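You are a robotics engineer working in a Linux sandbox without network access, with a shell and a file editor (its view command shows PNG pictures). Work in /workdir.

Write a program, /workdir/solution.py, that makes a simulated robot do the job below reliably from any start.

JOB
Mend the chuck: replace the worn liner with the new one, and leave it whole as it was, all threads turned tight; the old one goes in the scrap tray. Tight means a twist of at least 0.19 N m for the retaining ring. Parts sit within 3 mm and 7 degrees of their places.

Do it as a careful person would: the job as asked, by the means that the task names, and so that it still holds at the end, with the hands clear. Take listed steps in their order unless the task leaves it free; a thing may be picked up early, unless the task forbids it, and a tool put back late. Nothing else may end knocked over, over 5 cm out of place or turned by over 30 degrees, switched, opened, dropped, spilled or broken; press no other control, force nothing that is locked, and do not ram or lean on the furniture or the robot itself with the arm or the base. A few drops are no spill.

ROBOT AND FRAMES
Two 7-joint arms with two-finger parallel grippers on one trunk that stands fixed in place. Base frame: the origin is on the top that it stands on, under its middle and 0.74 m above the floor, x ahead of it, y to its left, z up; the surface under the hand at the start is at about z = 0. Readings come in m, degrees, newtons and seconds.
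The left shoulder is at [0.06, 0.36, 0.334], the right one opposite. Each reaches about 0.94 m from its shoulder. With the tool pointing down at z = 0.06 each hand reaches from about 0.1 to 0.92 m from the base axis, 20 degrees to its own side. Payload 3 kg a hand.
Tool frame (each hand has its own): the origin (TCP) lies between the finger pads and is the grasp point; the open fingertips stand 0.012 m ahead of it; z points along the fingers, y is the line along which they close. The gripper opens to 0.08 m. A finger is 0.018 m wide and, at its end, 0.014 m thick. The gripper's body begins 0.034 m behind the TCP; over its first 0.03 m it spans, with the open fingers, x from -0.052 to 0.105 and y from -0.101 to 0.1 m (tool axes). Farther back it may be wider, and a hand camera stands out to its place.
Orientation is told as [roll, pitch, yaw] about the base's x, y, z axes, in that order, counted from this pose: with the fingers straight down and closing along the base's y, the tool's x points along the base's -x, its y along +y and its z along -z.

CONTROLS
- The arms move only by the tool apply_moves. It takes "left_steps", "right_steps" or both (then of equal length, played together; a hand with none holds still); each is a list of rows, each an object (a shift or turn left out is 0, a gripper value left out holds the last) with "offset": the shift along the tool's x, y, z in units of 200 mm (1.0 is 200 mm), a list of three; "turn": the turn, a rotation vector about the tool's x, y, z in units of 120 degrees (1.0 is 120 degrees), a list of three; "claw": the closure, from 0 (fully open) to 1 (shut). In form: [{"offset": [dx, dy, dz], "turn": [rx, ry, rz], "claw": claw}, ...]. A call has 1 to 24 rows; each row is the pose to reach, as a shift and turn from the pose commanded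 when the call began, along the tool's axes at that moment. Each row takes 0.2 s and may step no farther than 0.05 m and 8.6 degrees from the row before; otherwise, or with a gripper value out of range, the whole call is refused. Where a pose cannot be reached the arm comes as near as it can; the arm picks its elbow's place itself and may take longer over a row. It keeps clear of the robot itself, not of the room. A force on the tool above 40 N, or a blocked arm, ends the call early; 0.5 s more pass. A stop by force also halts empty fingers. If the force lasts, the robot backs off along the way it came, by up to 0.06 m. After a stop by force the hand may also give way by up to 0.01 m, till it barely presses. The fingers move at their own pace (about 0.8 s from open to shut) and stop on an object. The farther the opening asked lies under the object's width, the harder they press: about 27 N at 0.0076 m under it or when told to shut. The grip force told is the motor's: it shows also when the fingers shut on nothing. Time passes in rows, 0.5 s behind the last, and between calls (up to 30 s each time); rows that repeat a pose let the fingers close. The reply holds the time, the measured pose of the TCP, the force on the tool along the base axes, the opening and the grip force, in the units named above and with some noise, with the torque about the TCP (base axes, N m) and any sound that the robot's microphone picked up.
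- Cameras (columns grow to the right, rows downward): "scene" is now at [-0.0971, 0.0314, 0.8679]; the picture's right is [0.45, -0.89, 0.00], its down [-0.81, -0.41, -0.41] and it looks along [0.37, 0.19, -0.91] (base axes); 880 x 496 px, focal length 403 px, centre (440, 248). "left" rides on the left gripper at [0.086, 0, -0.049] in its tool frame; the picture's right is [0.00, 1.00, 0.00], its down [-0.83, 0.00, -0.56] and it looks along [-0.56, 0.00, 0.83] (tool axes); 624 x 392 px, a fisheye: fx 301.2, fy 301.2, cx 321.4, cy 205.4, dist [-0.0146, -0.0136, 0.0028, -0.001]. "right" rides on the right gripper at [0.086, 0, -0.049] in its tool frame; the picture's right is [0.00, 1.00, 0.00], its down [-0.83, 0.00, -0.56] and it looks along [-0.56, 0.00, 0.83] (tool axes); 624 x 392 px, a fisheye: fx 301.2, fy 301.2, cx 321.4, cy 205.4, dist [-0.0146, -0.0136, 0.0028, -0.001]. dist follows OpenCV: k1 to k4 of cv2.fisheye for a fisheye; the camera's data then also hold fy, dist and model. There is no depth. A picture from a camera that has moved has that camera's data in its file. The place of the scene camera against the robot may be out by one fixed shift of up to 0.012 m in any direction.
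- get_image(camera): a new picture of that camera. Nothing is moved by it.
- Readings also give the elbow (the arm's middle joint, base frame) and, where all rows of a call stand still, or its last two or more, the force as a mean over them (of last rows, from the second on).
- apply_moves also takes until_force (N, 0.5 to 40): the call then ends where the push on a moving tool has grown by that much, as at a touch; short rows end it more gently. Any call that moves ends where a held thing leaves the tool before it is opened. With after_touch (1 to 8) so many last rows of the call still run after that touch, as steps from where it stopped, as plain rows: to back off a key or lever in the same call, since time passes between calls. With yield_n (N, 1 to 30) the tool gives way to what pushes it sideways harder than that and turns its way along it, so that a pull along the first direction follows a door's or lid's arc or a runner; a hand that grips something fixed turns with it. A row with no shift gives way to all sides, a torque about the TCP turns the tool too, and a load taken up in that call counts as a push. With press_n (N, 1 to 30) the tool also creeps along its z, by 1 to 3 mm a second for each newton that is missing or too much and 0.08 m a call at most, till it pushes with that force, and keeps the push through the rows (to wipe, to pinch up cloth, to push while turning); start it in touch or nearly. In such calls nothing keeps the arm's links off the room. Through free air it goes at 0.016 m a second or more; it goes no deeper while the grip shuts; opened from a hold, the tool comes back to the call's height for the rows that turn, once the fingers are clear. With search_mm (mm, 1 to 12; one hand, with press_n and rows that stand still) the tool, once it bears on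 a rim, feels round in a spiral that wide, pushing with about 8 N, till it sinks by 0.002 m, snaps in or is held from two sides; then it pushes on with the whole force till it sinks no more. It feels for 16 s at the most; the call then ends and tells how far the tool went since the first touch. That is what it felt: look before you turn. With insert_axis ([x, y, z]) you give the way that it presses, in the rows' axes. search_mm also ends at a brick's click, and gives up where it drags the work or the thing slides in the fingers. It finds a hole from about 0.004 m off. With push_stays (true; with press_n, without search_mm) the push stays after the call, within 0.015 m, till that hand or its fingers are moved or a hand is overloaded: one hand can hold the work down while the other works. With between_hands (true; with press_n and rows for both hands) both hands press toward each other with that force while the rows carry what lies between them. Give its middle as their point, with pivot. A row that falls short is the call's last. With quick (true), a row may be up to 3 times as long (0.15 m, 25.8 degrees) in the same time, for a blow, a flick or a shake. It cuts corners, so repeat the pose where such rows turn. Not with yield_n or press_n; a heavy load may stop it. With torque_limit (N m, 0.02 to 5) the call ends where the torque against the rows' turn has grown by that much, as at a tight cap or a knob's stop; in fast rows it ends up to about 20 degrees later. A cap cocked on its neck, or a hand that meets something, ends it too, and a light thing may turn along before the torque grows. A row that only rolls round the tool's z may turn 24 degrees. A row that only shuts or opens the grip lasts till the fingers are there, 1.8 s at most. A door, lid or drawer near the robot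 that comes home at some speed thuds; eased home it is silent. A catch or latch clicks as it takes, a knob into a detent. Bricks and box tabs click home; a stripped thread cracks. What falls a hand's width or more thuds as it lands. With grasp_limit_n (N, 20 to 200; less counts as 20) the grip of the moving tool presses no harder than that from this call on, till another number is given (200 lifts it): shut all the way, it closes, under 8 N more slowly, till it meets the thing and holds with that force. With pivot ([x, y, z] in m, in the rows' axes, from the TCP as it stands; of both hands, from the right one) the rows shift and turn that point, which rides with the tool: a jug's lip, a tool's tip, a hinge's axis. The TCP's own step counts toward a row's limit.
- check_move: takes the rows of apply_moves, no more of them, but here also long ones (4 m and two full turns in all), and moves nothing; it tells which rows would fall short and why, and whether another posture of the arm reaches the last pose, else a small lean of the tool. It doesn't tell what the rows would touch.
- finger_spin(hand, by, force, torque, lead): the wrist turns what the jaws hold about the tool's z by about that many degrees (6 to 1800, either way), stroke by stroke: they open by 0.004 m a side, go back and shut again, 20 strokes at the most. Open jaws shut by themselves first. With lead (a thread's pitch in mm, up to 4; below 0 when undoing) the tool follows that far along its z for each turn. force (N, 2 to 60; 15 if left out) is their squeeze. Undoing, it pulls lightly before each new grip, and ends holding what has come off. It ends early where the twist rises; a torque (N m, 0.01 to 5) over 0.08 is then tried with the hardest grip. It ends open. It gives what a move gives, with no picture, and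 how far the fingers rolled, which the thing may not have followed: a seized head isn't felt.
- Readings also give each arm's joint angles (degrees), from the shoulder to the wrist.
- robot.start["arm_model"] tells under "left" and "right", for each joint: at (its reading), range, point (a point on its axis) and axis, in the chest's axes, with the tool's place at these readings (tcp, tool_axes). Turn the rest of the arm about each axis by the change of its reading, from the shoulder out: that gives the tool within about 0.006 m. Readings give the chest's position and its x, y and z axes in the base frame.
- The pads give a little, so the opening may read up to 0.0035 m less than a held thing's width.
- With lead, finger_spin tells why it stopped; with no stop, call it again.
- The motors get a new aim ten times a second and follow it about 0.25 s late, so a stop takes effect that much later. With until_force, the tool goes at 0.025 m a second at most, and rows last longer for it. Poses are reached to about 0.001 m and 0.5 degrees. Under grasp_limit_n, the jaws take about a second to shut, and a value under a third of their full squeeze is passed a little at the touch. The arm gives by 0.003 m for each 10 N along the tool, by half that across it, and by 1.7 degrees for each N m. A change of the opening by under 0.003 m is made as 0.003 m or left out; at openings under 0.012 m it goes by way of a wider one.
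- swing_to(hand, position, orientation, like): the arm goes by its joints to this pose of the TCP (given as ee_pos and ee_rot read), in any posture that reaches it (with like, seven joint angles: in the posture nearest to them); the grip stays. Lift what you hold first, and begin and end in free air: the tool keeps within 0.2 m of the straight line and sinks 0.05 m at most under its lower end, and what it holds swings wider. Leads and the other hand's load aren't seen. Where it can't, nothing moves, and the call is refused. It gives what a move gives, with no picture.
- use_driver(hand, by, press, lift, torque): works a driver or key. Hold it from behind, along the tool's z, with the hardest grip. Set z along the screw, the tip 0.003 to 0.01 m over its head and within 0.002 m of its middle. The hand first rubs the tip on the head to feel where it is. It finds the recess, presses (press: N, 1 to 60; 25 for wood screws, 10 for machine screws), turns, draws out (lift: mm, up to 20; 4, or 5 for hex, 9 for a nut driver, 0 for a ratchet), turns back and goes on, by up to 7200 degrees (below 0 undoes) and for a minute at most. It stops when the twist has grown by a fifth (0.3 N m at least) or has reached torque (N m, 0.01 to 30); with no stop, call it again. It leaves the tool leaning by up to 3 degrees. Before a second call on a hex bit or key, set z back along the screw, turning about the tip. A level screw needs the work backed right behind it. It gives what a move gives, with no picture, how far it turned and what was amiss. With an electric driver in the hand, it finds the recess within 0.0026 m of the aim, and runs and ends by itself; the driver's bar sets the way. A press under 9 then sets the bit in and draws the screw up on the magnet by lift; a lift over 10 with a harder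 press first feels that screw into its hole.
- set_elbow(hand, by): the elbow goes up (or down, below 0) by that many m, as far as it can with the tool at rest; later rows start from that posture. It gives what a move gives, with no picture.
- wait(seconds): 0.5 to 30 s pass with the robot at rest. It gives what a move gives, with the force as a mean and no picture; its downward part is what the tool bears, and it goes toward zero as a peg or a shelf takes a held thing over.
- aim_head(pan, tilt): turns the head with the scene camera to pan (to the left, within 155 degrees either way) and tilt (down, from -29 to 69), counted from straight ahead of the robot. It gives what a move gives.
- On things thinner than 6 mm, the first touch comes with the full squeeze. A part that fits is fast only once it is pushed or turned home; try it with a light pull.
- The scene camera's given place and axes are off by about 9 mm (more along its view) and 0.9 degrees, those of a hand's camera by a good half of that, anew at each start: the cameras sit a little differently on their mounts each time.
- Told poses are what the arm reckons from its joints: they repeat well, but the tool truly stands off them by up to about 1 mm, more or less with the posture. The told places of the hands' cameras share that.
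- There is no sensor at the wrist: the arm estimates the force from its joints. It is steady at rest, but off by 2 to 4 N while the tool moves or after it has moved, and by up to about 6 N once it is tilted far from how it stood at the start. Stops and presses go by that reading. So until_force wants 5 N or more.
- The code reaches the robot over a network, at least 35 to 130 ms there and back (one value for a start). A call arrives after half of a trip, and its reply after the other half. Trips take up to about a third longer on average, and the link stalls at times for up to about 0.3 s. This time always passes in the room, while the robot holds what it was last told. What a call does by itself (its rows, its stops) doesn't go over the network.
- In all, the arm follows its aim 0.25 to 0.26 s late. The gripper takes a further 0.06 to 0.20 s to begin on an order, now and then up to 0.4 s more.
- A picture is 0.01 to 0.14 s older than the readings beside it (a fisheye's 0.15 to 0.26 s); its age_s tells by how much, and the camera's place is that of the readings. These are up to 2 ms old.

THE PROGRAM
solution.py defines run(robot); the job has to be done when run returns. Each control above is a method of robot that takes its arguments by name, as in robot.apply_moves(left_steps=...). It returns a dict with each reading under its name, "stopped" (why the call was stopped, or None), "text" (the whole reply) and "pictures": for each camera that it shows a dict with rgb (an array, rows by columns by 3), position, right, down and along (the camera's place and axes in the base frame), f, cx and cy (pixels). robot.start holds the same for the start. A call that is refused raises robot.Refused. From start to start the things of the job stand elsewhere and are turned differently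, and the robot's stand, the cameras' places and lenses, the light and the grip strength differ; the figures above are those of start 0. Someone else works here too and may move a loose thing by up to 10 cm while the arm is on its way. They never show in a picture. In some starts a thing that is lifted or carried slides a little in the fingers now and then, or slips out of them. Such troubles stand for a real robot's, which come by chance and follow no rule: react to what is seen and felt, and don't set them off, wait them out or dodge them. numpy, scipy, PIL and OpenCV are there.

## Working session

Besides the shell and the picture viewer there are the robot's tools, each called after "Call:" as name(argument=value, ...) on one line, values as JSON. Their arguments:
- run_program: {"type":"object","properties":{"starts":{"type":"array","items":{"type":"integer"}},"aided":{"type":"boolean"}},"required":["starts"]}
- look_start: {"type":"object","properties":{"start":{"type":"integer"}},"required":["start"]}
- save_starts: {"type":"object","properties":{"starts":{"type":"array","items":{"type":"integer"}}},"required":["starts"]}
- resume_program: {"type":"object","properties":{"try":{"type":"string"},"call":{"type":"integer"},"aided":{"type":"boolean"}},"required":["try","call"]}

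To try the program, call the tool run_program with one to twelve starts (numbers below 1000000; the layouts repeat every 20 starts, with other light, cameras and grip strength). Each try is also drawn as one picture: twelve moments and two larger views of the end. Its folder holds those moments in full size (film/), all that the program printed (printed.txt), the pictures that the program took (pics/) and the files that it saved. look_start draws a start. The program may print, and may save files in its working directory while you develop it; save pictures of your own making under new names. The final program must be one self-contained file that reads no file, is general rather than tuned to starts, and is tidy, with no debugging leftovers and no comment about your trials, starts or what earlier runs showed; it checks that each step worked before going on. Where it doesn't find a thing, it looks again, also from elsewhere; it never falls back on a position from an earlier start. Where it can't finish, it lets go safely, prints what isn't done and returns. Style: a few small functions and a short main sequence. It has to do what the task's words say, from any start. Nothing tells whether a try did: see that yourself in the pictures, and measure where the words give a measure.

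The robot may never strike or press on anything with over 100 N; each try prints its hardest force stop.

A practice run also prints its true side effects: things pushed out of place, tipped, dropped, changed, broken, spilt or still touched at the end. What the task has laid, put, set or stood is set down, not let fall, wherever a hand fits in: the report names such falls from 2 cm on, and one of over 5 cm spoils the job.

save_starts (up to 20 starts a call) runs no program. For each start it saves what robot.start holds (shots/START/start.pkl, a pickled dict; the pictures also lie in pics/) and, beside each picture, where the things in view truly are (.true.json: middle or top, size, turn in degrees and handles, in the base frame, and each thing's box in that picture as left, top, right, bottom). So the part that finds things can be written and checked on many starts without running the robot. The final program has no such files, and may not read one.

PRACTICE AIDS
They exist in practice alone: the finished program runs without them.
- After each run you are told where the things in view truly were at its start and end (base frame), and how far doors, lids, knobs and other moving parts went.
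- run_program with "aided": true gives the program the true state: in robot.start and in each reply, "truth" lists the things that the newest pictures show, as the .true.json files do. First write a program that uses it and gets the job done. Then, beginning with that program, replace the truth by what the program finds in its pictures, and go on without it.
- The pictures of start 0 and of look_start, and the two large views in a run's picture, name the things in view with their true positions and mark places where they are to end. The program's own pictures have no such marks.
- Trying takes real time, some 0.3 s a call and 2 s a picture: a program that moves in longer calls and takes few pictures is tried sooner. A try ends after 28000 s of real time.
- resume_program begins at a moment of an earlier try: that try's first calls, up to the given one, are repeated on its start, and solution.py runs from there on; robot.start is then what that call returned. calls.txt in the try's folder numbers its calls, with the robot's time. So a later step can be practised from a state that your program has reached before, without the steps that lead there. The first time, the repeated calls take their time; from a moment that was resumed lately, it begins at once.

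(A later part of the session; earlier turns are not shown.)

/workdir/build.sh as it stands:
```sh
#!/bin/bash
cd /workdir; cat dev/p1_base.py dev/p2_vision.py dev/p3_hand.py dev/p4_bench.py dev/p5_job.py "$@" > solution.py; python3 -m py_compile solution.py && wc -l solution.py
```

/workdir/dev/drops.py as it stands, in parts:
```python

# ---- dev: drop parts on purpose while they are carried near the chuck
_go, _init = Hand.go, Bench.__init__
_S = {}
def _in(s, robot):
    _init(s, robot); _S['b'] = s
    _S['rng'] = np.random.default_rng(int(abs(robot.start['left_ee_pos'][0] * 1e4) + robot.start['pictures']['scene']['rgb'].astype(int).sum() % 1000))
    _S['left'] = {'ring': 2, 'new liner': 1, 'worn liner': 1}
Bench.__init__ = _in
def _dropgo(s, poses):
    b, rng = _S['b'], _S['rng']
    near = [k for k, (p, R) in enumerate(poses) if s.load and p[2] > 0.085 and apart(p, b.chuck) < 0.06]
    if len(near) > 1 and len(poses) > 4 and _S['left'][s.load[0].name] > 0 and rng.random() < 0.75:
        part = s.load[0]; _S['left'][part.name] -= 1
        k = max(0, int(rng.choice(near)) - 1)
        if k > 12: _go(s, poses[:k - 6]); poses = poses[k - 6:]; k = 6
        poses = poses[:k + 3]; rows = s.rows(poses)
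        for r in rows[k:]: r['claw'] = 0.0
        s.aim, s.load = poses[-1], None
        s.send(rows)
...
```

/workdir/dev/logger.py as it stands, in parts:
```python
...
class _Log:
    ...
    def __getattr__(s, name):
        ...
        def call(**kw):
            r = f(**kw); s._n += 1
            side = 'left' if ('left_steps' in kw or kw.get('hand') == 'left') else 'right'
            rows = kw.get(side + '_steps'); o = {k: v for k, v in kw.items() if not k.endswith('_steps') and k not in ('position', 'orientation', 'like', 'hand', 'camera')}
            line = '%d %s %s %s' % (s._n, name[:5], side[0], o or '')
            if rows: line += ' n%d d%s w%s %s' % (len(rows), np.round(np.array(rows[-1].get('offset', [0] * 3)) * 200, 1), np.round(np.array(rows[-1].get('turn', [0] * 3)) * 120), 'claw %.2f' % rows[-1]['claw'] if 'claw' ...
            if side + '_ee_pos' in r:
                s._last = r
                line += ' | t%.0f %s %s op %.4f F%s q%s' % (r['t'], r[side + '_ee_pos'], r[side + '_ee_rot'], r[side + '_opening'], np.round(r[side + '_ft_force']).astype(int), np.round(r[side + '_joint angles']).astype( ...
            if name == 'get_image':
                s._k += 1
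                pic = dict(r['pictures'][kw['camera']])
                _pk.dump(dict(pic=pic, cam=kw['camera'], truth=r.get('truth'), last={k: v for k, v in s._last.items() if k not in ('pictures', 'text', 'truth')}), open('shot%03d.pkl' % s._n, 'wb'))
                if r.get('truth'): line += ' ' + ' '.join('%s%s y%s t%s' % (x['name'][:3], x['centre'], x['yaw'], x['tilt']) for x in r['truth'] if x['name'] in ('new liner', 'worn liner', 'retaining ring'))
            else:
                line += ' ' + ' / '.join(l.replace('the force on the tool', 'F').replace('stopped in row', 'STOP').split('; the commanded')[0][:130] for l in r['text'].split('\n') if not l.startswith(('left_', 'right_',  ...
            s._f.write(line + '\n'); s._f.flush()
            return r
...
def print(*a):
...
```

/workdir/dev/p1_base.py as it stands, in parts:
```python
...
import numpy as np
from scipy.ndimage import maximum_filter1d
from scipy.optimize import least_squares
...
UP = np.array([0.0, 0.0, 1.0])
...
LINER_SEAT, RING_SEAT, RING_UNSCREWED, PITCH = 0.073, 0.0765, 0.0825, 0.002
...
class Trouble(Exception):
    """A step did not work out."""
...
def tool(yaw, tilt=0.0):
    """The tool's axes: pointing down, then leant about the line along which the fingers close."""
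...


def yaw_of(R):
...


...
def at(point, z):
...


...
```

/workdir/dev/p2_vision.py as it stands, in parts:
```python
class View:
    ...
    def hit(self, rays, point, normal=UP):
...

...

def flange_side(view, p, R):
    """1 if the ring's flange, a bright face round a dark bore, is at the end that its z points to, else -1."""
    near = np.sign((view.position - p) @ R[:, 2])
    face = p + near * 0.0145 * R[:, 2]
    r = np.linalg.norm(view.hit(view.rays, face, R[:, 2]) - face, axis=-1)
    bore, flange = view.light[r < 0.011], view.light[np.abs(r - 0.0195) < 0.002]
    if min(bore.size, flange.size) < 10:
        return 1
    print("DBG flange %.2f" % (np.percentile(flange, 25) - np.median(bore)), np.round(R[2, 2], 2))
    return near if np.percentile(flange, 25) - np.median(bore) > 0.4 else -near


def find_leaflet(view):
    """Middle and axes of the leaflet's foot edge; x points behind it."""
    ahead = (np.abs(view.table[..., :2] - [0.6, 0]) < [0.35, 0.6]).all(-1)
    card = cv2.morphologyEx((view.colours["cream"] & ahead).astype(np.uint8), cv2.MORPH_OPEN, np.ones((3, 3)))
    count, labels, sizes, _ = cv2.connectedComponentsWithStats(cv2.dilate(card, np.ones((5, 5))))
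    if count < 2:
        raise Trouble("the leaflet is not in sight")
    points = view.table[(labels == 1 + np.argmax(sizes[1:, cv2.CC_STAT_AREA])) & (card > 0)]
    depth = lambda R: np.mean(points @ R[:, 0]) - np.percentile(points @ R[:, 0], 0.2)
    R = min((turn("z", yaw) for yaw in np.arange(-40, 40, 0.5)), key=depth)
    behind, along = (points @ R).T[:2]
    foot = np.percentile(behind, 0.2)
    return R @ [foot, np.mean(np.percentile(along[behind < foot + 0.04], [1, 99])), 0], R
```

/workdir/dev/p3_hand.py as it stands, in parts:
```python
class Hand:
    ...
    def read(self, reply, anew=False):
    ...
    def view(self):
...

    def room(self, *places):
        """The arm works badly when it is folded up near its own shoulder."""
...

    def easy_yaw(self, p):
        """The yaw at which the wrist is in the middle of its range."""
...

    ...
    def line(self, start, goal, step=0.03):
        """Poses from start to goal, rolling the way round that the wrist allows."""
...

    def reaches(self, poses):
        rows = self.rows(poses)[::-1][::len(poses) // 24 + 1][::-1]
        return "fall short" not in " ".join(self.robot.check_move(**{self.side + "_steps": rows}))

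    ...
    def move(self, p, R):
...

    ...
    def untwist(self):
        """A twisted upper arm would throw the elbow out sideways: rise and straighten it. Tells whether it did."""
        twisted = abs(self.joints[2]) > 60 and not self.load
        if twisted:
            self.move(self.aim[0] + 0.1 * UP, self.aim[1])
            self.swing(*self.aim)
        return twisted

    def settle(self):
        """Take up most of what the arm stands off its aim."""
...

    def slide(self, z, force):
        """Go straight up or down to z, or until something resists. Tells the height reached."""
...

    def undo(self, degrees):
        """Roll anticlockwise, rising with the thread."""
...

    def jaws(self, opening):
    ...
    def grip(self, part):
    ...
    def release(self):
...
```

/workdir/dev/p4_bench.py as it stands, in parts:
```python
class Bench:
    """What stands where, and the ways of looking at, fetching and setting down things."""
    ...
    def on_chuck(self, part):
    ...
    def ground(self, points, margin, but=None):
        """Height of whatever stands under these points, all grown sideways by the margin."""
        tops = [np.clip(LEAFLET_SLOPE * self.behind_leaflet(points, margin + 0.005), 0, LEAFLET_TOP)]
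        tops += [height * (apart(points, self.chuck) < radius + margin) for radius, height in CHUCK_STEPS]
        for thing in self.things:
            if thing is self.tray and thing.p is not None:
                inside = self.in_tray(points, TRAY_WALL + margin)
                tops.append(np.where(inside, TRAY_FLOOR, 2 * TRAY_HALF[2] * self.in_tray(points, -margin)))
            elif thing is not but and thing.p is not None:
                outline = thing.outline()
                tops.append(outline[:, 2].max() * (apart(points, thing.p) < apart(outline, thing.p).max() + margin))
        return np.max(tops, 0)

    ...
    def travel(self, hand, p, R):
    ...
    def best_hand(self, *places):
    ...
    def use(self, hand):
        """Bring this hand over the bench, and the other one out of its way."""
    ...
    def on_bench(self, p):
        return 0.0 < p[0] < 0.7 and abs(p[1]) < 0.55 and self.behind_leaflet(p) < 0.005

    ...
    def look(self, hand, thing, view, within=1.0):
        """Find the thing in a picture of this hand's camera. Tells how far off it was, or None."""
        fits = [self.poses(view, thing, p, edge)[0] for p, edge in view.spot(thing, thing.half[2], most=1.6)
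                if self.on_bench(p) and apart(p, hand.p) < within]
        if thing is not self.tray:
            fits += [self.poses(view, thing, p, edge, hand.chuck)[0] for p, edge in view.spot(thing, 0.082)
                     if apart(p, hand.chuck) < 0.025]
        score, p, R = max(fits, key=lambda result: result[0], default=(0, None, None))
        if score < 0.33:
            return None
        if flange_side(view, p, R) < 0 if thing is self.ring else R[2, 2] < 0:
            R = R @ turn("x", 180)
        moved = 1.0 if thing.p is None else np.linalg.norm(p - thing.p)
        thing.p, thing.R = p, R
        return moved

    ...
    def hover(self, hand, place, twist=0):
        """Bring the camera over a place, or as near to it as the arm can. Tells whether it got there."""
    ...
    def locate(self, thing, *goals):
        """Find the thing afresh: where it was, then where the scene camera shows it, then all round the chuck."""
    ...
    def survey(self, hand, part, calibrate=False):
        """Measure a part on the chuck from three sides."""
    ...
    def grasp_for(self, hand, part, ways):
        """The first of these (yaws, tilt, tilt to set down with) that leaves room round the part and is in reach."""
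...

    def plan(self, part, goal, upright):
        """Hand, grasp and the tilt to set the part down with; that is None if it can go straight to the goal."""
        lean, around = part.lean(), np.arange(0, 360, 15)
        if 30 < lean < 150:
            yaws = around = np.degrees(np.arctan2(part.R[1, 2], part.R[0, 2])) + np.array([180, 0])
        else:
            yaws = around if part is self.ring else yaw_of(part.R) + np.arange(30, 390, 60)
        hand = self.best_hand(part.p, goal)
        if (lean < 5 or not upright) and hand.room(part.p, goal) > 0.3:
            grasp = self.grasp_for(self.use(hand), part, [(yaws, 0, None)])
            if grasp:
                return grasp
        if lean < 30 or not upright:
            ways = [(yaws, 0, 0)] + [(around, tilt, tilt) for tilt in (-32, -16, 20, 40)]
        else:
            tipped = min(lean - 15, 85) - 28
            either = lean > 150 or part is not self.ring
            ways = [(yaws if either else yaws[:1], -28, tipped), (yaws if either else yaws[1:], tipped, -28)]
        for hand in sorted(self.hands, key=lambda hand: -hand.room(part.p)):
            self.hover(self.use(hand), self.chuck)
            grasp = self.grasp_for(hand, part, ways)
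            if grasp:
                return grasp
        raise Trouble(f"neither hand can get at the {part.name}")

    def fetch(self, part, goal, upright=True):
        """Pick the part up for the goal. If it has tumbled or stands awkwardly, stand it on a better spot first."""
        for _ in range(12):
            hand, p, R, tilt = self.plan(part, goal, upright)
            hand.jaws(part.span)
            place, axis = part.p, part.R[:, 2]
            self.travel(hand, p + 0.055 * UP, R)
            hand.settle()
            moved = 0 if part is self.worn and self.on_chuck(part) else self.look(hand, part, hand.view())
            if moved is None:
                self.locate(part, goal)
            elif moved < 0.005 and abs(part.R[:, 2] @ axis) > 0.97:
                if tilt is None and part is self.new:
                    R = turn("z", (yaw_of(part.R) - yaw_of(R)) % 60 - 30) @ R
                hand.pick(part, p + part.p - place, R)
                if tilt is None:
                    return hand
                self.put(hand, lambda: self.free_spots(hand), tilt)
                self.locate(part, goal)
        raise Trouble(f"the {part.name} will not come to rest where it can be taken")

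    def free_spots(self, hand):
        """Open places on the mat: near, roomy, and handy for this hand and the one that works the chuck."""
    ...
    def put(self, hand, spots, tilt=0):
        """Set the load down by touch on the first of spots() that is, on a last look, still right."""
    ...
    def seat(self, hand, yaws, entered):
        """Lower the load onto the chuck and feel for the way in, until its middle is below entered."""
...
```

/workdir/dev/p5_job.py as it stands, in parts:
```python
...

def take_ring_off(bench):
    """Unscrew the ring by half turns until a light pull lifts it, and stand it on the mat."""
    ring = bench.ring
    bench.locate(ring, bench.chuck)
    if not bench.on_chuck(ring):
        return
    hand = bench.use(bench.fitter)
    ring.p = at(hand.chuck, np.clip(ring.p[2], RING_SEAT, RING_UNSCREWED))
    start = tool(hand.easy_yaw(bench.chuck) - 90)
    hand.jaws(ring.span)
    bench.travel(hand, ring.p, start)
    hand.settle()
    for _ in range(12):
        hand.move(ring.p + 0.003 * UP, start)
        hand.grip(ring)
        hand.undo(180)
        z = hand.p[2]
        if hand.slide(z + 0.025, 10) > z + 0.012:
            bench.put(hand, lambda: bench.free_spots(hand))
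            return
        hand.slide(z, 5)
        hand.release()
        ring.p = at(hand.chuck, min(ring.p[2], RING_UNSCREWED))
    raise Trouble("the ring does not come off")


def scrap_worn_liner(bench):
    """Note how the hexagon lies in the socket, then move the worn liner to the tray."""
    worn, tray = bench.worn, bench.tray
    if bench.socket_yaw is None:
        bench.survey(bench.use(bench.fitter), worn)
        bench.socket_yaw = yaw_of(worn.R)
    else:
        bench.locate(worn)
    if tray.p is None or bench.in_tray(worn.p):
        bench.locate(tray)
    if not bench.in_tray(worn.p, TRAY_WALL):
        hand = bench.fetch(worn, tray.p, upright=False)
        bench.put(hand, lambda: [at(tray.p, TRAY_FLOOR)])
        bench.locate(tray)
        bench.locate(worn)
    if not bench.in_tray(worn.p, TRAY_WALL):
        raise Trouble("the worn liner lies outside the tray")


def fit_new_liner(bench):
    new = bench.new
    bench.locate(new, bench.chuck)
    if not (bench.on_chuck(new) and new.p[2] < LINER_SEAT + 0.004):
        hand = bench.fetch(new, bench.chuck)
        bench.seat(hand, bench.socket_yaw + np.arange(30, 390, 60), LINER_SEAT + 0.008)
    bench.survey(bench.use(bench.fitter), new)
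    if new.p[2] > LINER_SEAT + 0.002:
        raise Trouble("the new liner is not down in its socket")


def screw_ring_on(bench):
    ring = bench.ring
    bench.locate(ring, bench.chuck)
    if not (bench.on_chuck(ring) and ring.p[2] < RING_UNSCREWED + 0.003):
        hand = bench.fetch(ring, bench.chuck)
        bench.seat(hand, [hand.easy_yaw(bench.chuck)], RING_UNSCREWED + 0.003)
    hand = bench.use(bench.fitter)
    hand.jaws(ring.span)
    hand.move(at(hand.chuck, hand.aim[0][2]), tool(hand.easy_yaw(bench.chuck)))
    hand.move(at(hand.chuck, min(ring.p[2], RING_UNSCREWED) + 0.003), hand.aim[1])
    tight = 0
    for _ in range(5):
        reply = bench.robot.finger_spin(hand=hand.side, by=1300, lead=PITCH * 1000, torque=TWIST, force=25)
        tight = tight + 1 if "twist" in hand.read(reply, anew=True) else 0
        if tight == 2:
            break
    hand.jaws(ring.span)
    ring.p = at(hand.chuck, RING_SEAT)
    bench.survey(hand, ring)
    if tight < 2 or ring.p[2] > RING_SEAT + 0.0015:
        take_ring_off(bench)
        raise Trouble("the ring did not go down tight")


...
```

View /tmp/a.png

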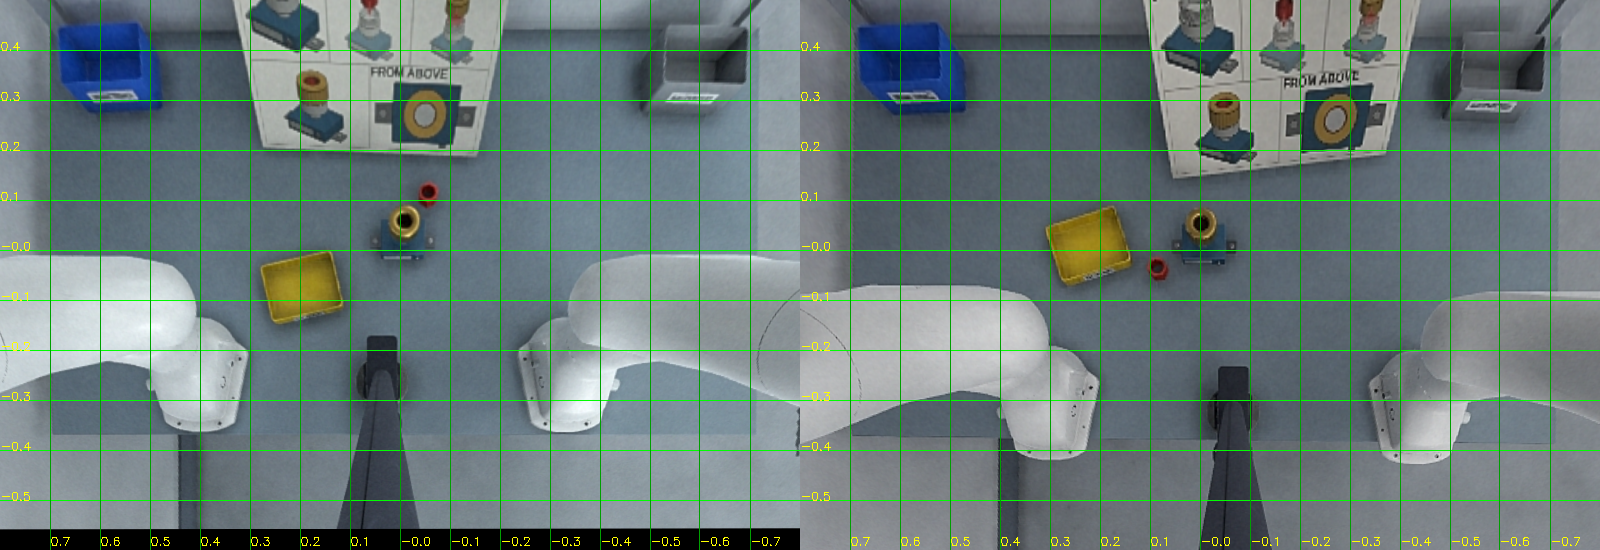

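```bash
cd /workdir && cat > dev/ed.py <<'E'
def sub(f,a,b):
    s=open(f).read(); assert s.count(a)==1,(f,a,s.count(a)); open(f,'w').write(s.replace(a,b))
def cut(f,a,b,new):
    s=open(f).read(); i=s.index(a); k=s.index(b,i) if b else len(s); open(f,'w').write(s[:i]+new+s[k:])
p1,v,h,b,j=['/workdir/dev/'+n+'.py' for n in ('p1_base','p2_vision','p3_hand','p4_bench','p5_job')]
E
python3 - <<'E'
exec(open('/workdir/dev/ed.py').read())
sub(p1,'import maximum_filter1d','import maximum, maximum_filter1d')
sub(p1,'''TWIST = ''','''WALLS_AND_BINS = ((0.40, 0, 0.33), (-1, 0.65, 0.6), (0.24, 0.45, 0.08))  # how far behind and beside the chuck, height
TWIST = ''')
cut(v,'def flange_side','def find_leaflet','''def flange_side(view, p, R):
    """1 if the ring's narrow bore is at the end that its z points to, -1 if at the other, 0 if no end shows."""
    near = np.sign((view.position - p) @ R[:, 2])
    face = p + near * 0.0145 * R[:, 2]
    if near * (view.position - face) @ R[:, 2] < 0.33 * np.linalg.norm(view.position - face):
        return 0
    x, y, _ = np.moveaxis((view.hit(view.rays, face, R[:, 2]) - face) @ R, -1, 0)
    r, sector = np.hypot(x, y), (np.arctan2(y, x) * 8 / np.pi % 16).astype(int) + 1
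    edges = np.hypot(*np.gradient(view.light))
    narrow, wide = (np.median(maximum(edges, sector * (np.abs(r - bore) < 0.0015), np.arange(1, 17)))
                    for bore in (0.0145, 0.0225))
    print("DBG flange %.1f" % (narrow / max(wide, 1e-4)), np.round(R[2, 2], 2))
    return near * (narrow > 2 * wide) - near * (wide > 1.5 * narrow)


''')
sub(b,'''        if flange_side(view, p, R) < 0 if thing is self.ring else R[2, 2] < 0:
''','''        side = flange_side(view, p, R) or R[:, 2] @ thing.R[:, 2] if thing is self.ring else R[2, 2]
        if side < 0:
''')
sub(b,'''        for thing in self.things:
            if thing is self.tray and thing.p''','''        behind, beside, _ = (points - self.chuck).T
        tops += [height * (behind > x - margin) * (np.abs(beside) > y - margin) for x, y, height in WALLS_AND_BINS]
        for thing in self.things:
            if thing is self.tray and thing.p''')
sub(b,'return 0.0 < p[0] < 0.7 and abs(p[1]) < 0.55 and','return -0.05 < p[0] < 0.72 and abs(p[1]) < 0.62 and')
sub(h,'''    def reaches(self, poses):
        rows = self.rows(poses)[::-1][::len(poses) // 24 + 1][::-1]
''','''    def wrist_bend(self, p, R):
        """Roughly how many degrees the fingers are bent in from the forearm's line. Past zero the wrist flips."""
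        r = self.room(p)
        return 100 * max(r, 0.4) + 120 * p[2] - 33 - 78 * R[:2, 2] @ (p - self.shoulder)[:2] / r

    def reaches(self, poses):
        if min(self.wrist_bend(*pose) for pose in poses) < min(0, self.wrist_bend(*self.aim) - 2):
            return False
        rows = self.rows(poses)[::-1][::len(poses) // 24 + 1][::-1]
''')
sub(h,'twisted = abs(self.joints[2]) > 60 and not self.load','twisted = (abs(self.joints[2]) > 60 or abs(self.joints[4]) > 100) and not self.load')
sub(h,'''"""A twisted upper arm would throw the elbow out sideways: rise and straighten it. Tells whether it did."""''','''"""Rise and straighten an arm that is wrung, before its elbow swings out. Tells whether it was."""''')
cut(b,'    def plan(self','    def fetch(','''    def plan(self, part, goal, upright):
        """Hand, grasp and the tilt to set the part down with; that is None if it can go straight to the goal."""
        lean, around = part.lean(), np.arange(0, 360, 10)
        if 30 < lean < 150:
            yaws = around = np.degrees(np.arctan2(part.R[1, 2], part.R[0, 2])) + np.array([180, 0])
        else:
            yaws = around if part is self.ring else yaw_of(part.R) + np.arange(30, 390, 60)
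        hand = self.best_hand(part.p, goal)
        if not (upright and (lean > 5 or self.on_chuck(part))) and hand.room(part.p, goal) > 0.3:
            grasp = self.grasp_for(self.use(hand), part, [(yaws, 0, None)])
            if grasp:
                return grasp
        from_top = yaws[:1] if part is self.ring and lean < 150 else yaws
        tips = [(from_top, tilt, min(tilt + lean - 15, 57)) for tilt in (-28, -14, 0)]
        shifts = [(yaws, 0, 0)] + [(around, tilt, tilt) for tilt in (-32, -16, 20, 40)]
        for ways in (tips, shifts) if upright and lean > 45 else (shifts,):
            for hand in sorted(self.hands, key=lambda hand: -hand.room(part.p)):
                self.hover(self.use(hand), self.chuck)
                grasp = self.grasp_for(hand, part, ways)
                if grasp:
                    return grasp
        raise Trouble(f"neither hand can get at the {part.name}")

''')
cut(j,'def take_ring_off','def scrap_worn','''def unscrew(bench, ring):
    """Turn the ring back by half turns, then little by little, until a light pull lifts it. Gives the hand."""
    hand = bench.use(bench.fitter)
    strokes = [180] * (6 if ring.p[2] < RING_SEAT + 0.003 else 0) + [15, 15, 30, 60, 120, 180, 180]
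    ring.p = at(hand.chuck, np.clip(ring.p[2], RING_SEAT, RING_UNSCREWED))
    start = tool(hand.easy_yaw(bench.chuck) - 90)
    hand.jaws(ring.span)
    bench.travel(hand, ring.p, start)
    hand.settle()
    for degrees in strokes:
        hand.move(ring.p + 0.003 * UP, start)
        hand.grip(ring)
        hand.undo(degrees)
        z = hand.p[2]
        if hand.slide(z + 0.025, 10) > z + 0.012:
            return hand
        hand.slide(z, 5)
        hand.release()
        ring.p = at(hand.chuck, min(ring.p[2], RING_UNSCREWED))
    raise Trouble("the ring does not come off")


def take_ring_off(bench):
    """If the ring is on the chuck, screwed on or loose, take it off and stand it on the mat."""
    ring = bench.ring
    bench.locate(ring, bench.chuck)
    if bench.on_chuck(ring):
        loose = ring.p[2] > RING_UNSCREWED + 0.004
        hand = bench.fetch(ring, bench.chuck, upright=False) if loose else unscrew(bench, ring)
        bench.put(hand, lambda: bench.free_spots(hand))
        bench.locate(ring, bench.chuck)


''')
cut(j,'def fit_new_liner','    tight = 0','''def fit_new_liner(bench):
    new = bench.new
    bench.locate(new, bench.chuck)
    bench.seat(bench.fetch(new, bench.chuck), bench.socket_yaw + np.arange(30, 390, 60), LINER_SEAT + 0.008)
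    bench.survey(bench.use(bench.fitter), new)
    if new.p[2] > LINER_SEAT + 0.002:
        raise Trouble("the new liner is not down in its socket")


def screw_ring_on(bench):
    ring = bench.ring
    take_ring_off(bench)
    hand = bench.fetch(ring, bench.chuck)
    bench.seat(hand, [hand.easy_yaw(bench.chuck)], RING_UNSCREWED + 0.003)
    hand = bench.use(bench.fitter)
    hand.jaws(ring.span)
    hand.move(at(hand.chuck, hand.aim[0][2]), tool(hand.easy_yaw(bench.chuck)))
    hand.move(at(hand.chuck, RING_UNSCREWED + 0.003), hand.aim[1])
''')
sub(j,'''        take_ring_off(bench)
        raise Trouble("the ring did''','''        raise Trouble("the ring did''')
sub('/workdir/dev/logger.py',"_pk.dump(dict(pic=pic,","_pk.dump(dict(mount={h.side: h.mount for h in _B[0].hands}, pic=pic,")
sub('/workdir/dev/logger.py',"_L = []\n","_L = []; _B = []; _bi = Bench.__init__\ndef _bin(s, robot): _bi(s, robot); _B.append(s)\nBench.__init__ = _bin\n")
E
./build.sh dev/logger.py dev/drops.py
```

```text
887 solution.py
```

Call:
run_program(starts=[17,4,8,13,7,9,10,14], aided=true)

```text
start 17: the program ran to its end; ended at 1200 s after 644 calls; force stops 0; side effects: none; picture: runs/029_start17/film.png
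truly, at the start (base frame, m): new liner middle [0.133, -0.25, 0.013], turned -10.0 degrees; retaining ring middle [0.23, 0.01, 0.077], turned -90.0 degrees; worn liner middle [0.23, 0.01, 0.073], turned -90.0 degrees; scrap tray top [0.221, 0.216, 0.004], turned -102.0 degrees; leaflet middle [0.479, -0.013, 0.133], turned -70.0 degrees; waiting bin middle [0.54, 0.56, 0.038], turned -87.0 degrees
truly, at the end (base frame, m): new liner middle [0.23, 0.01, 0.073], turned -90.0 degrees; retaining ring middle [0.23, 0.01, 0.077], turned -46.0 degrees; worn liner middle [0.224, 0.216, 0.017], turned -90.0 degrees; scrap tray top [0.222, 0.217, 0.004], turned -102.0 degrees
take_ring_off: DROP ring @85
take_ring_off: DROP ring @104
fit_new_liner: DROP new liner @187
the chuck is mended @644

start 4: the program ran to its end; ended at 569 s after 297 calls; force stops 0; side effects: none; picture: runs/029_start4/film.png
truly, at the start (base frame, m): new liner middle [0.365, -0.089, 0.013], turned 85.0 degrees; retaining ring middle [0.28, -0.04, 0.077], turned -90.0 degrees; worn liner middle [0.28, -0.04, 0.073], turned -90.0 degrees; scrap tray top [0.185, 0.154, 0.004], turned -77.0 degrees; leaflet middle [0.551, 0.02, 0.133], turned -93.0 degrees
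truly, at the end (base frame, m): new liner middle [0.28, -0.04, 0.073], turned 92.0 degrees; retaining ring middle [0.28, -0.04, 0.077], turned -90.0 degrees; worn liner middle [0.179, 0.155, 0.017], turned -31.0 degrees; scrap tray top [0.186, 0.155, 0.004], turned -77.0 degrees
take_ring_off: DROP ring @85
scrap_worn_liner: DROP worn liner @112
screw_ring_on: DROP ring @234
the chuck is mended @297

start 8: the program ran to its end; ended at 613 s after 319 calls; force stops 1, the hardest at 40 N; side effects: none; picture: runs/029_start8/film.png
truly, at the start (base frame, m): new liner middle [0.285, -0.236, 0.013], turned 76.0 degrees; retaining ring middle [0.33, -0.09, 0.077], turned -90.0 degrees; worn liner middle [0.33, -0.09, 0.073], turned -90.0 degrees; scrap tray top [0.222, 0.076, 0.004], turned -70.0 degrees; leaflet middle [0.584, -0.108, 0.133], turned -105.0 degrees; serviced bin middle [0.632, -0.63, 0.038], turned -92.0 degrees; scrap tray middle [0.222, 0.076, 0.014], turned -70.0 degrees
truly, at the end (base frame, m): new liner middle [0.33, -0.09, 0.073], turned 90.0 degrees; retaining ring middle [0.33, -0.09, 0.077], turned 64.0 degrees; worn liner middle [0.225, 0.078, 0.017], turned -90.0 degrees; scrap tray top [0.222, 0.077, 0.004], turned -70.0 degrees
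take_ring_off: DROP ring @85
take_ring_off: DROP ring @122
scrap_worn_liner: DROP worn liner @149
fit_new_liner: DROP new liner @197
fit_new_liner: something is under the new liner @219
put: something is under the new liner @227
the chuck is mended @319

start 13: the program ran to its end; ended at 908 s after 544 calls; force stops 1, the hardest at 40 N; side effects: none; picture: runs/029_start13/film.png
truly, at the start (base frame, m): new liner middle [0.301, 0.033, 0.013], turned 59.0 degrees; retaining ring middle [0.23, -0.04, 0.077], turned -90.0 degrees; worn liner middle [0.23, -0.04, 0.073], turned -90.0 degrees; scrap tray top [0.209, 0.212, 0.004], turned -73.0 degrees; leaflet middle [0.497, -0.006, 0.133], turned -105.0 degrees; waiting bin middle [0.54, 0.51, 0.038], turned -87.0 degrees
truly, at the end (base frame, m): new liner middle [0.23, -0.04, 0.073], turned -150.0 degrees; retaining ring middle [0.23, -0.04, 0.077], turned 150.0 degrees; worn liner middle [0.214, 0.213, 0.017], turned -30.0 degrees; scrap tray top [0.21, 0.213, 0.004], turned -73.0 degrees
scrap_worn_liner: DROP worn liner @117
fit_new_liner: DROP new liner @165
fit_new_liner: there is no place to set the new liner down @188
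fit_new_liner: there is no place to set the new liner down @219
fit_new_liner: there is no place to set the new liner down @250
fit_new_liner: there is no place to set the new liner down @281
screw_ring_on: DROP ring @364
screw_ring_on: DROP ring @378
the chuck is mended @544

start 7: the program ran to its end; ended at 855 s after 455 calls; force stops 0; side effects: none; picture: runs/029_start7/film.png
truly, at the start (base frame, m): new liner middle [0.142, -0.226, 0.013], turned 89.0 degrees; retaining ring middle [0.23, -0.09, 0.077], turned -90.0 degrees; worn liner middle [0.23, -0.09, 0.073], turned -90.0 degrees; scrap tray top [0.255, 0.143, 0.004], turned -114.0 degrees; leaflet middle [0.456, -0.214, 0.133], turned -86.0 degrees; serviced bin middle [0.532, -0.63, 0.038], turned -92.0 degrees
truly, at the end (base frame, m): new liner middle [0.23, -0.09, 0.073], turned 148.0 degrees; retaining ring middle [0.23, -0.09, 0.077], turned 144.0 degrees; worn liner middle [0.258, 0.142, 0.017], turned 0.0 degrees; scrap tray top [0.255, 0.145, 0.004], turned -114.0 degrees
scrap_worn_liner: DROP worn liner @110
fit_new_liner: the left hand was held up: out of reach @157
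fit_new_liner: DROP new liner @203
screw_ring_on: DROP ring @268
the chuck is mended @455

start 9: the program ran to its end; ended at 535 s after 290 calls; force stops 0; side effects: none; picture: runs/029_start9/film.png
truly, at the start (base frame, m): new liner middle [0.411, -0.063, 0.013], turned 45.0 degrees; retaining ring middle [0.33, -0.09, 0.077], turned -90.0 degrees; worn liner middle [0.33, -0.09, 0.073], turned -90.0 degrees; scrap tray top [0.242, 0.145, 0.004], turned -98.0 degrees; leaflet middle [0.601, 0.005, 0.133], turned -99.0 degrees; waiting bin middle [0.64, 0.46, 0.038], turned -87.0 degrees; serviced bin middle [0.632, -0.63, 0.038], turned -92.0 degrees
truly, at the end (base frame, m): new liner middle [0.49, 0.033, 0.017], turned -57.0 degrees; retaining ring middle [0.379, 0.007, 0.015], turned 11.0 degrees; worn liner middle [0.243, 0.144, 0.017], turned 0.0 degrees; scrap tray top [0.242, 0.145, 0.004], turned -98.0 degrees
take_ring_off: DROP ring @85
scrap_worn_liner: DROP worn liner @112
fit_new_liner: DROP new liner @163
fit_new_liner: neither hand can get at the new liner @191
fit_new_liner: neither hand can get at the new liner @215
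fit_new_liner: neither hand can get at the new liner @239
fit_new_liner: neither hand can get at the new liner @263
fit_new_liner: neither hand can get at the new liner @287
not done: fit_new_liner, screw_ring_on @290

start 10: the program ran to its end; ended at 597 s after 356 calls; force stops 0; side effects: none; picture: runs/029_start10/film.png
truly, at the start (base frame, m): new liner middle [0.416, -0.13, 0.013], turned -176.0 degrees; retaining ring middle [0.33, -0.14, 0.077], turned -90.0 degrees; worn liner middle [0.33, -0.14, 0.073], turned -90.0 degrees; scrap tray top [0.332, 0.083, 0.004], turned -65.0 degrees; leaflet middle [0.579, -0.18, 0.133], turned -90.0 degrees; scrap tray middle [0.332, 0.083, 0.014], turned -65.0 degrees; serviced bin middle [0.632, -0.68, 0.038], turned -92.0 degrees; waiting bin middle [0.64, 0.41, 0.038], turned -87.0 degrees
truly, at the end (base frame, m): new liner middle [0.445, -0.091, 0.017], turned 169.0 degrees; retaining ring middle [0.232, -0.035, 0.015], turned -25.0 degrees; worn liner middle [0.341, 0.084, 0.017], turned 58.0 degrees; scrap tray top [0.335, 0.084, 0.004], turned -65.0 degrees
take_ring_off: DROP ring @85
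take_ring_off: DROP ring @104
take_ring_off: the ring slipped out of the fingers @121
scrap_worn_liner: DROP worn liner @167
fit_new_liner: DROP new liner @236
fit_new_liner: neither hand can get at the new liner @257
fit_new_liner: neither hand can get at the new liner @281
fit_new_liner: neither hand can get at the new liner @305
fit_new_liner: neither hand can get at the new liner @329
fit_new_liner: neither hand can get at the new liner @353
not done: fit_new_liner, screw_ring_on @356

start 14: the program ran to its end; ended at 622 s after 351 calls; force stops 0; side effects: none; picture: runs/029_start14/film.png
truly, at the start (base frame, m): new liner middle [0.271, -0.155, 0.013], turned 140.0 degrees; retaining ring middle [0.33, 0.01, 0.077], turned -90.0 degrees; worn liner middle [0.33, 0.01, 0.073], turned -90.0 degrees; scrap tray top [0.204, 0.199, 0.004], turned -53.0 degrees; leaflet middle [0.582, 0.047, 0.133], turned -79.0 degrees; waiting bin middle [0.64, 0.56, 0.038], turned -87.0 degrees; scrap tray middle [0.204, 0.199, 0.014], turned -53.0 degrees
truly, at the end (base frame, m): new liner middle [0.33, 0.01, 0.073], turned 30.0 degrees; retaining ring middle [0.448, 0.142, 0.028], turned -168.0 degrees; worn liner middle [0.206, 0.201, 0.017], turned -149.0 degrees; scrap tray top [0.204, 0.2, 0.004], turned -53.0 degrees
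take_ring_off: DROP ring @78
scrap_worn_liner: DROP worn liner @101
fit_new_liner: DROP new liner @143
screw_ring_on: neither hand can get at the ring @228
screw_ring_on: neither hand can get at the ring @252
screw_ring_on: neither hand can get at the ring @276
screw_ring_on: neither hand can get at the ring @300
screw_ring_on: neither hand can get at the ring @324
screw_ring_on: neither hand can get at the ring @348
not done: screw_ring_on @351
```

```bash
cd /workdir
python3 dev/tr.py 029_start17 150 640 x | grep -E "PIC|##|reach|STOP|LOOK new" | grep -v DBG | sed 's/ret\[.*//' | cut -c1-170 | head -90
```

```text
162 PIC new[0.133,-0.25,0.013] y-10 t0 
   LOOK new liner [ 0.1333 -0.2494  0.013 ] yaw50.4 lean0 moved 2.2
169 PIC new[0.298,-0.135,0.054] y-90 t2 
177 PIC new[0.298,-0.136,0.013] y-90 t0 
   LOOK new liner [ 0.2981 -0.135   0.013 ] yaw29.4 lean0 moved 1.5
182 PIC new[0.298,-0.136,0.013] y-90 t0 
   LOOK new liner [ 0.2987 -0.1358  0.013 ] yaw30.6 lean0 moved 1.0
## fit_new_liner: DROP new liner
191 PIC new[0.368,-0.086,0.013] y-97 t0 
   LOOK new liner [ 0.3705 -0.0862  0.013 ] yaw19.8 lean0 moved 141.0
205 PIC new[0.368,-0.086,0.013] y-97 t0 
   LOOK new liner [ 0.3661 -0.0869  0.013 ] yaw20.9 lean0 moved 4.5
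212 PIC new[0.35,-0.112,0.054] y-91 t0 
219 PIC new[0.35,-0.112,0.013] y-90 t0 
   LOOK new liner [ 0.3499 -0.1113  0.013 ] yaw29.8 lean0 moved 6.0
224 PIC new[0.35,-0.112,0.013] y-90 t0 
   LOOK new liner [ 0.3495 -0.1116  0.013 ] yaw30.3 lean0 moved 0.5
240 PIC new[0.23,0.01,0.073] y-90 t0 
243 PIC new[0.23,0.01,0.073] y-90 t0 
246 PIC new[0.23,0.01,0.073] y-90 t0 
249 PIC new[0.23,0.01,0.073] y-90 t0 
257 PIC new[0.23,0.01,0.073] y-90 t0 
271 PIC new[0.23,0.01,0.073] y-90 t0 
278 PIC new[0.23,0.01,0.073] y-90 t0 
297 PIC new[0.23,0.01,0.073] y-90 t0 
304 PIC new[0.23,0.01,0.073] y-90 t0 
312 PIC new[0.23,0.01,0.073] y-90 t0 
331 PIC new[0.23,0.01,0.073] y-90 t0 
338 PIC new[0.23,0.01,0.073] y-90 t0 
346 PIC new[0.23,0.01,0.073] y-90 t0 
365 PIC new[0.23,0.01,0.073] y-90 t0 
372 PIC new[0.23,0.01,0.073] y-90 t0 
380 PIC new[0.23,0.01,0.073] y-90 t0 
399 PIC new[0.23,0.01,0.073] y-90 t0 
406 PIC new[0.23,0.01,0.073] y-90 t0 
414 PIC new[0.23,0.01,0.073] y-90 t0 
432 PIC new[0.23,0.01,0.073] y-90 t0 
439 PIC new[0.23,0.01,0.073] y-90 t0 
447 PIC new[0.23,0.01,0.073] y-90 t0 
466 PIC new[0.23,0.01,0.073] y-90 t0 
473 PIC new[0.23,0.01,0.073] y-90 t0 
481 PIC new[0.23,0.01,0.073] y-90 t0 
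500 PIC new[0.23,0.01,0.073] y-90 t0 
507 PIC new[0.23,0.01,0.073] y-90 t0 
515 PIC new[0.23,0.01,0.073] y-90 t0 
534 PIC new[0.23,0.01,0.073] y-90 t0 
541 PIC new[0.23,0.01,0.073] y-90 t0 
549 PIC new[0.23,0.01,0.073] y-90 t0 
568 PIC new[0.23,0.01,0.073] y-90 t0 
575 PIC new[0.23,0.01,0.073] y-90 t0 
583 PIC new[0.23,0.01,0.073] y-90 t0 
592 PIC new[0.23,0.01,0.073] y-90 t0 
602 PIC new[0.23,0.01,0.073] y-90 t0 
609 PIC new[0.23,0.01,0.073] y-90 t0 
615 PIC new[0.23,0.01,0.073] y-90 t0 
635 PIC new[0.23,0.01,0.073] y-90 t0 
638 PIC new[0.23,0.01,0.073] y-90 t0 
```

```bash
cd /workdir; wc -l dev/*.py; cat dev/p1_base.py
```

```text
   59 dev/base.py
   39 dev/colours.py
   16 dev/crops.py
   24 dev/drops.py
   22 dev/e1.py
   18 dev/e10.py
   17 dev/e11.py
   28 dev/e12.py
   90 dev/e13.py
   21 dev/e14.py
   36 dev/e15.py
   13 dev/e2.py
   29 dev/e3.py
   38 dev/e4.py
   31 dev/e5.py
    8 dev/e6.py
    6 dev/e7.py
   11 dev/e8.py
   44 dev/e9.py
    5 dev/ed.py
   47 dev/logger.py
   15 dev/mont.py
  108 dev/motion.py
   14 dev/mounts.py
   21 dev/ortho.py
   82 dev/p1_base.py
  128 dev/p2_vision.py
  168 dev/p3_hand.py
  322 dev/p4_bench.py
  116 dev/p5_job.py
   20 dev/sum.py
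   30 dev/tf.py
   17 dev/tr.py
   56 dev/tv.py
 1699 total
"""Mend the capping chuck: ring off, worn liner to the scrap tray, new liner in, ring on and tight."""
from itertools import product

import cv2
import numpy as np
from scipy.ndimage import maximum, maximum_filter1d
from scipy.optimize import least_squares
from scipy.spatial import ConvexHull
from scipy.spatial.transform import Rotation

UP = np.array([0.0, 0.0, 1.0])
DOWN = np.diag([-1.0, 1.0, -1.0])

# The workpieces, in m. A seat is the height of a part's middle.
CHUCK_STEPS = ((0.026, 0.074), (0.057, 0.030), (0.067, 0.010))  # radius and height of neck, base and tabs
LINER_SEAT, RING_SEAT, RING_UNSCREWED, PITCH = 0.073, 0.0765, 0.0825, 0.002
TRAY_HALF, TRAY_WALL, TRAY_FLOOR = np.array([0.07, 0.055, 0.014]), 0.008, 0.004
LEAFLET_HALF, LEAFLET_TOP, LEAFLET_SLOPE = 0.21, 0.27, 2.0
WALLS_AND_BINS = ((0.40, 0, 0.33), (-1, 0.65, 0.6), (0.24, 0.45, 0.08))  # how far behind and beside the chuck, height
TWIST = 0.32  # N m, well over the 0.19 asked for

# How far a fitted pose may stray from its first guess: x, y, z in m, then turns about them in radians.
ON_BENCH = [0.02, 0.02, 1e-6, 1e-6, 1e-6, 1]
ON_CHUCK = [0.001, 0.001, 0.01, 1e-6, 1e-6, 1]
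ASKEW = [0.02, 0.02, 0.01, 0.5, 0.5, 1]


class Trouble(Exception):
    """A step did not work out."""


def turn(axes, degrees):
    return Rotation.from_euler(axes, degrees, degrees=True).as_matrix()


def tool(yaw, tilt=0.0):
    """The tool's axes: pointing down, then leant about the line along which the fingers close."""
    return turn("z", yaw) @ DOWN @ turn("y", tilt)


def yaw_of(R):
    return np.degrees(np.arctan2(-R[0, 1], R[1, 1]))


def wrap(degrees):
    return (degrees + 180) % 360 - 180


def at(point, z):
    return np.array([point[0], point[1], z])


def apart(a, b):
    return np.linalg.norm(a[..., :2] - b[..., :2], axis=-1)


def block(*spans, step=0.008):
    """Points that fill a box."""
    ticks = [np.linspace(low, high, int((high - low) / step) + 2) for low, high in spans]
    return np.stack(np.meshgrid(*ticks), -1).reshape(-1, len(spans))


def prism(sides, *rims):
    angles = (np.arange(sides) + 0.5) * 2 * np.pi / sides
    return np.array([[r * np.cos(a), r * np.sin(a), z] for r, z in rims for a in angles])


class Thing:
    """A loose thing: its colour, the corners of its outline and where it was last seen."""

    def __init__(self, name, colour, corners):
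        self.name, self.colour, self.corners = name, colour, corners
        self.half = corners.max(0)
        self.span = 2 * self.half[1] + 0.02
        self.radius = np.sqrt(ConvexHull(corners).area / (4 * np.pi))
        self.p, self.R = None, np.eye(3)

    def outline(self):
        return self.p + self.corners @ self.R.T

    def lean(self):
        return np.degrees(np.arccos(np.clip(self.R[2, 2], -1, 1)))
```

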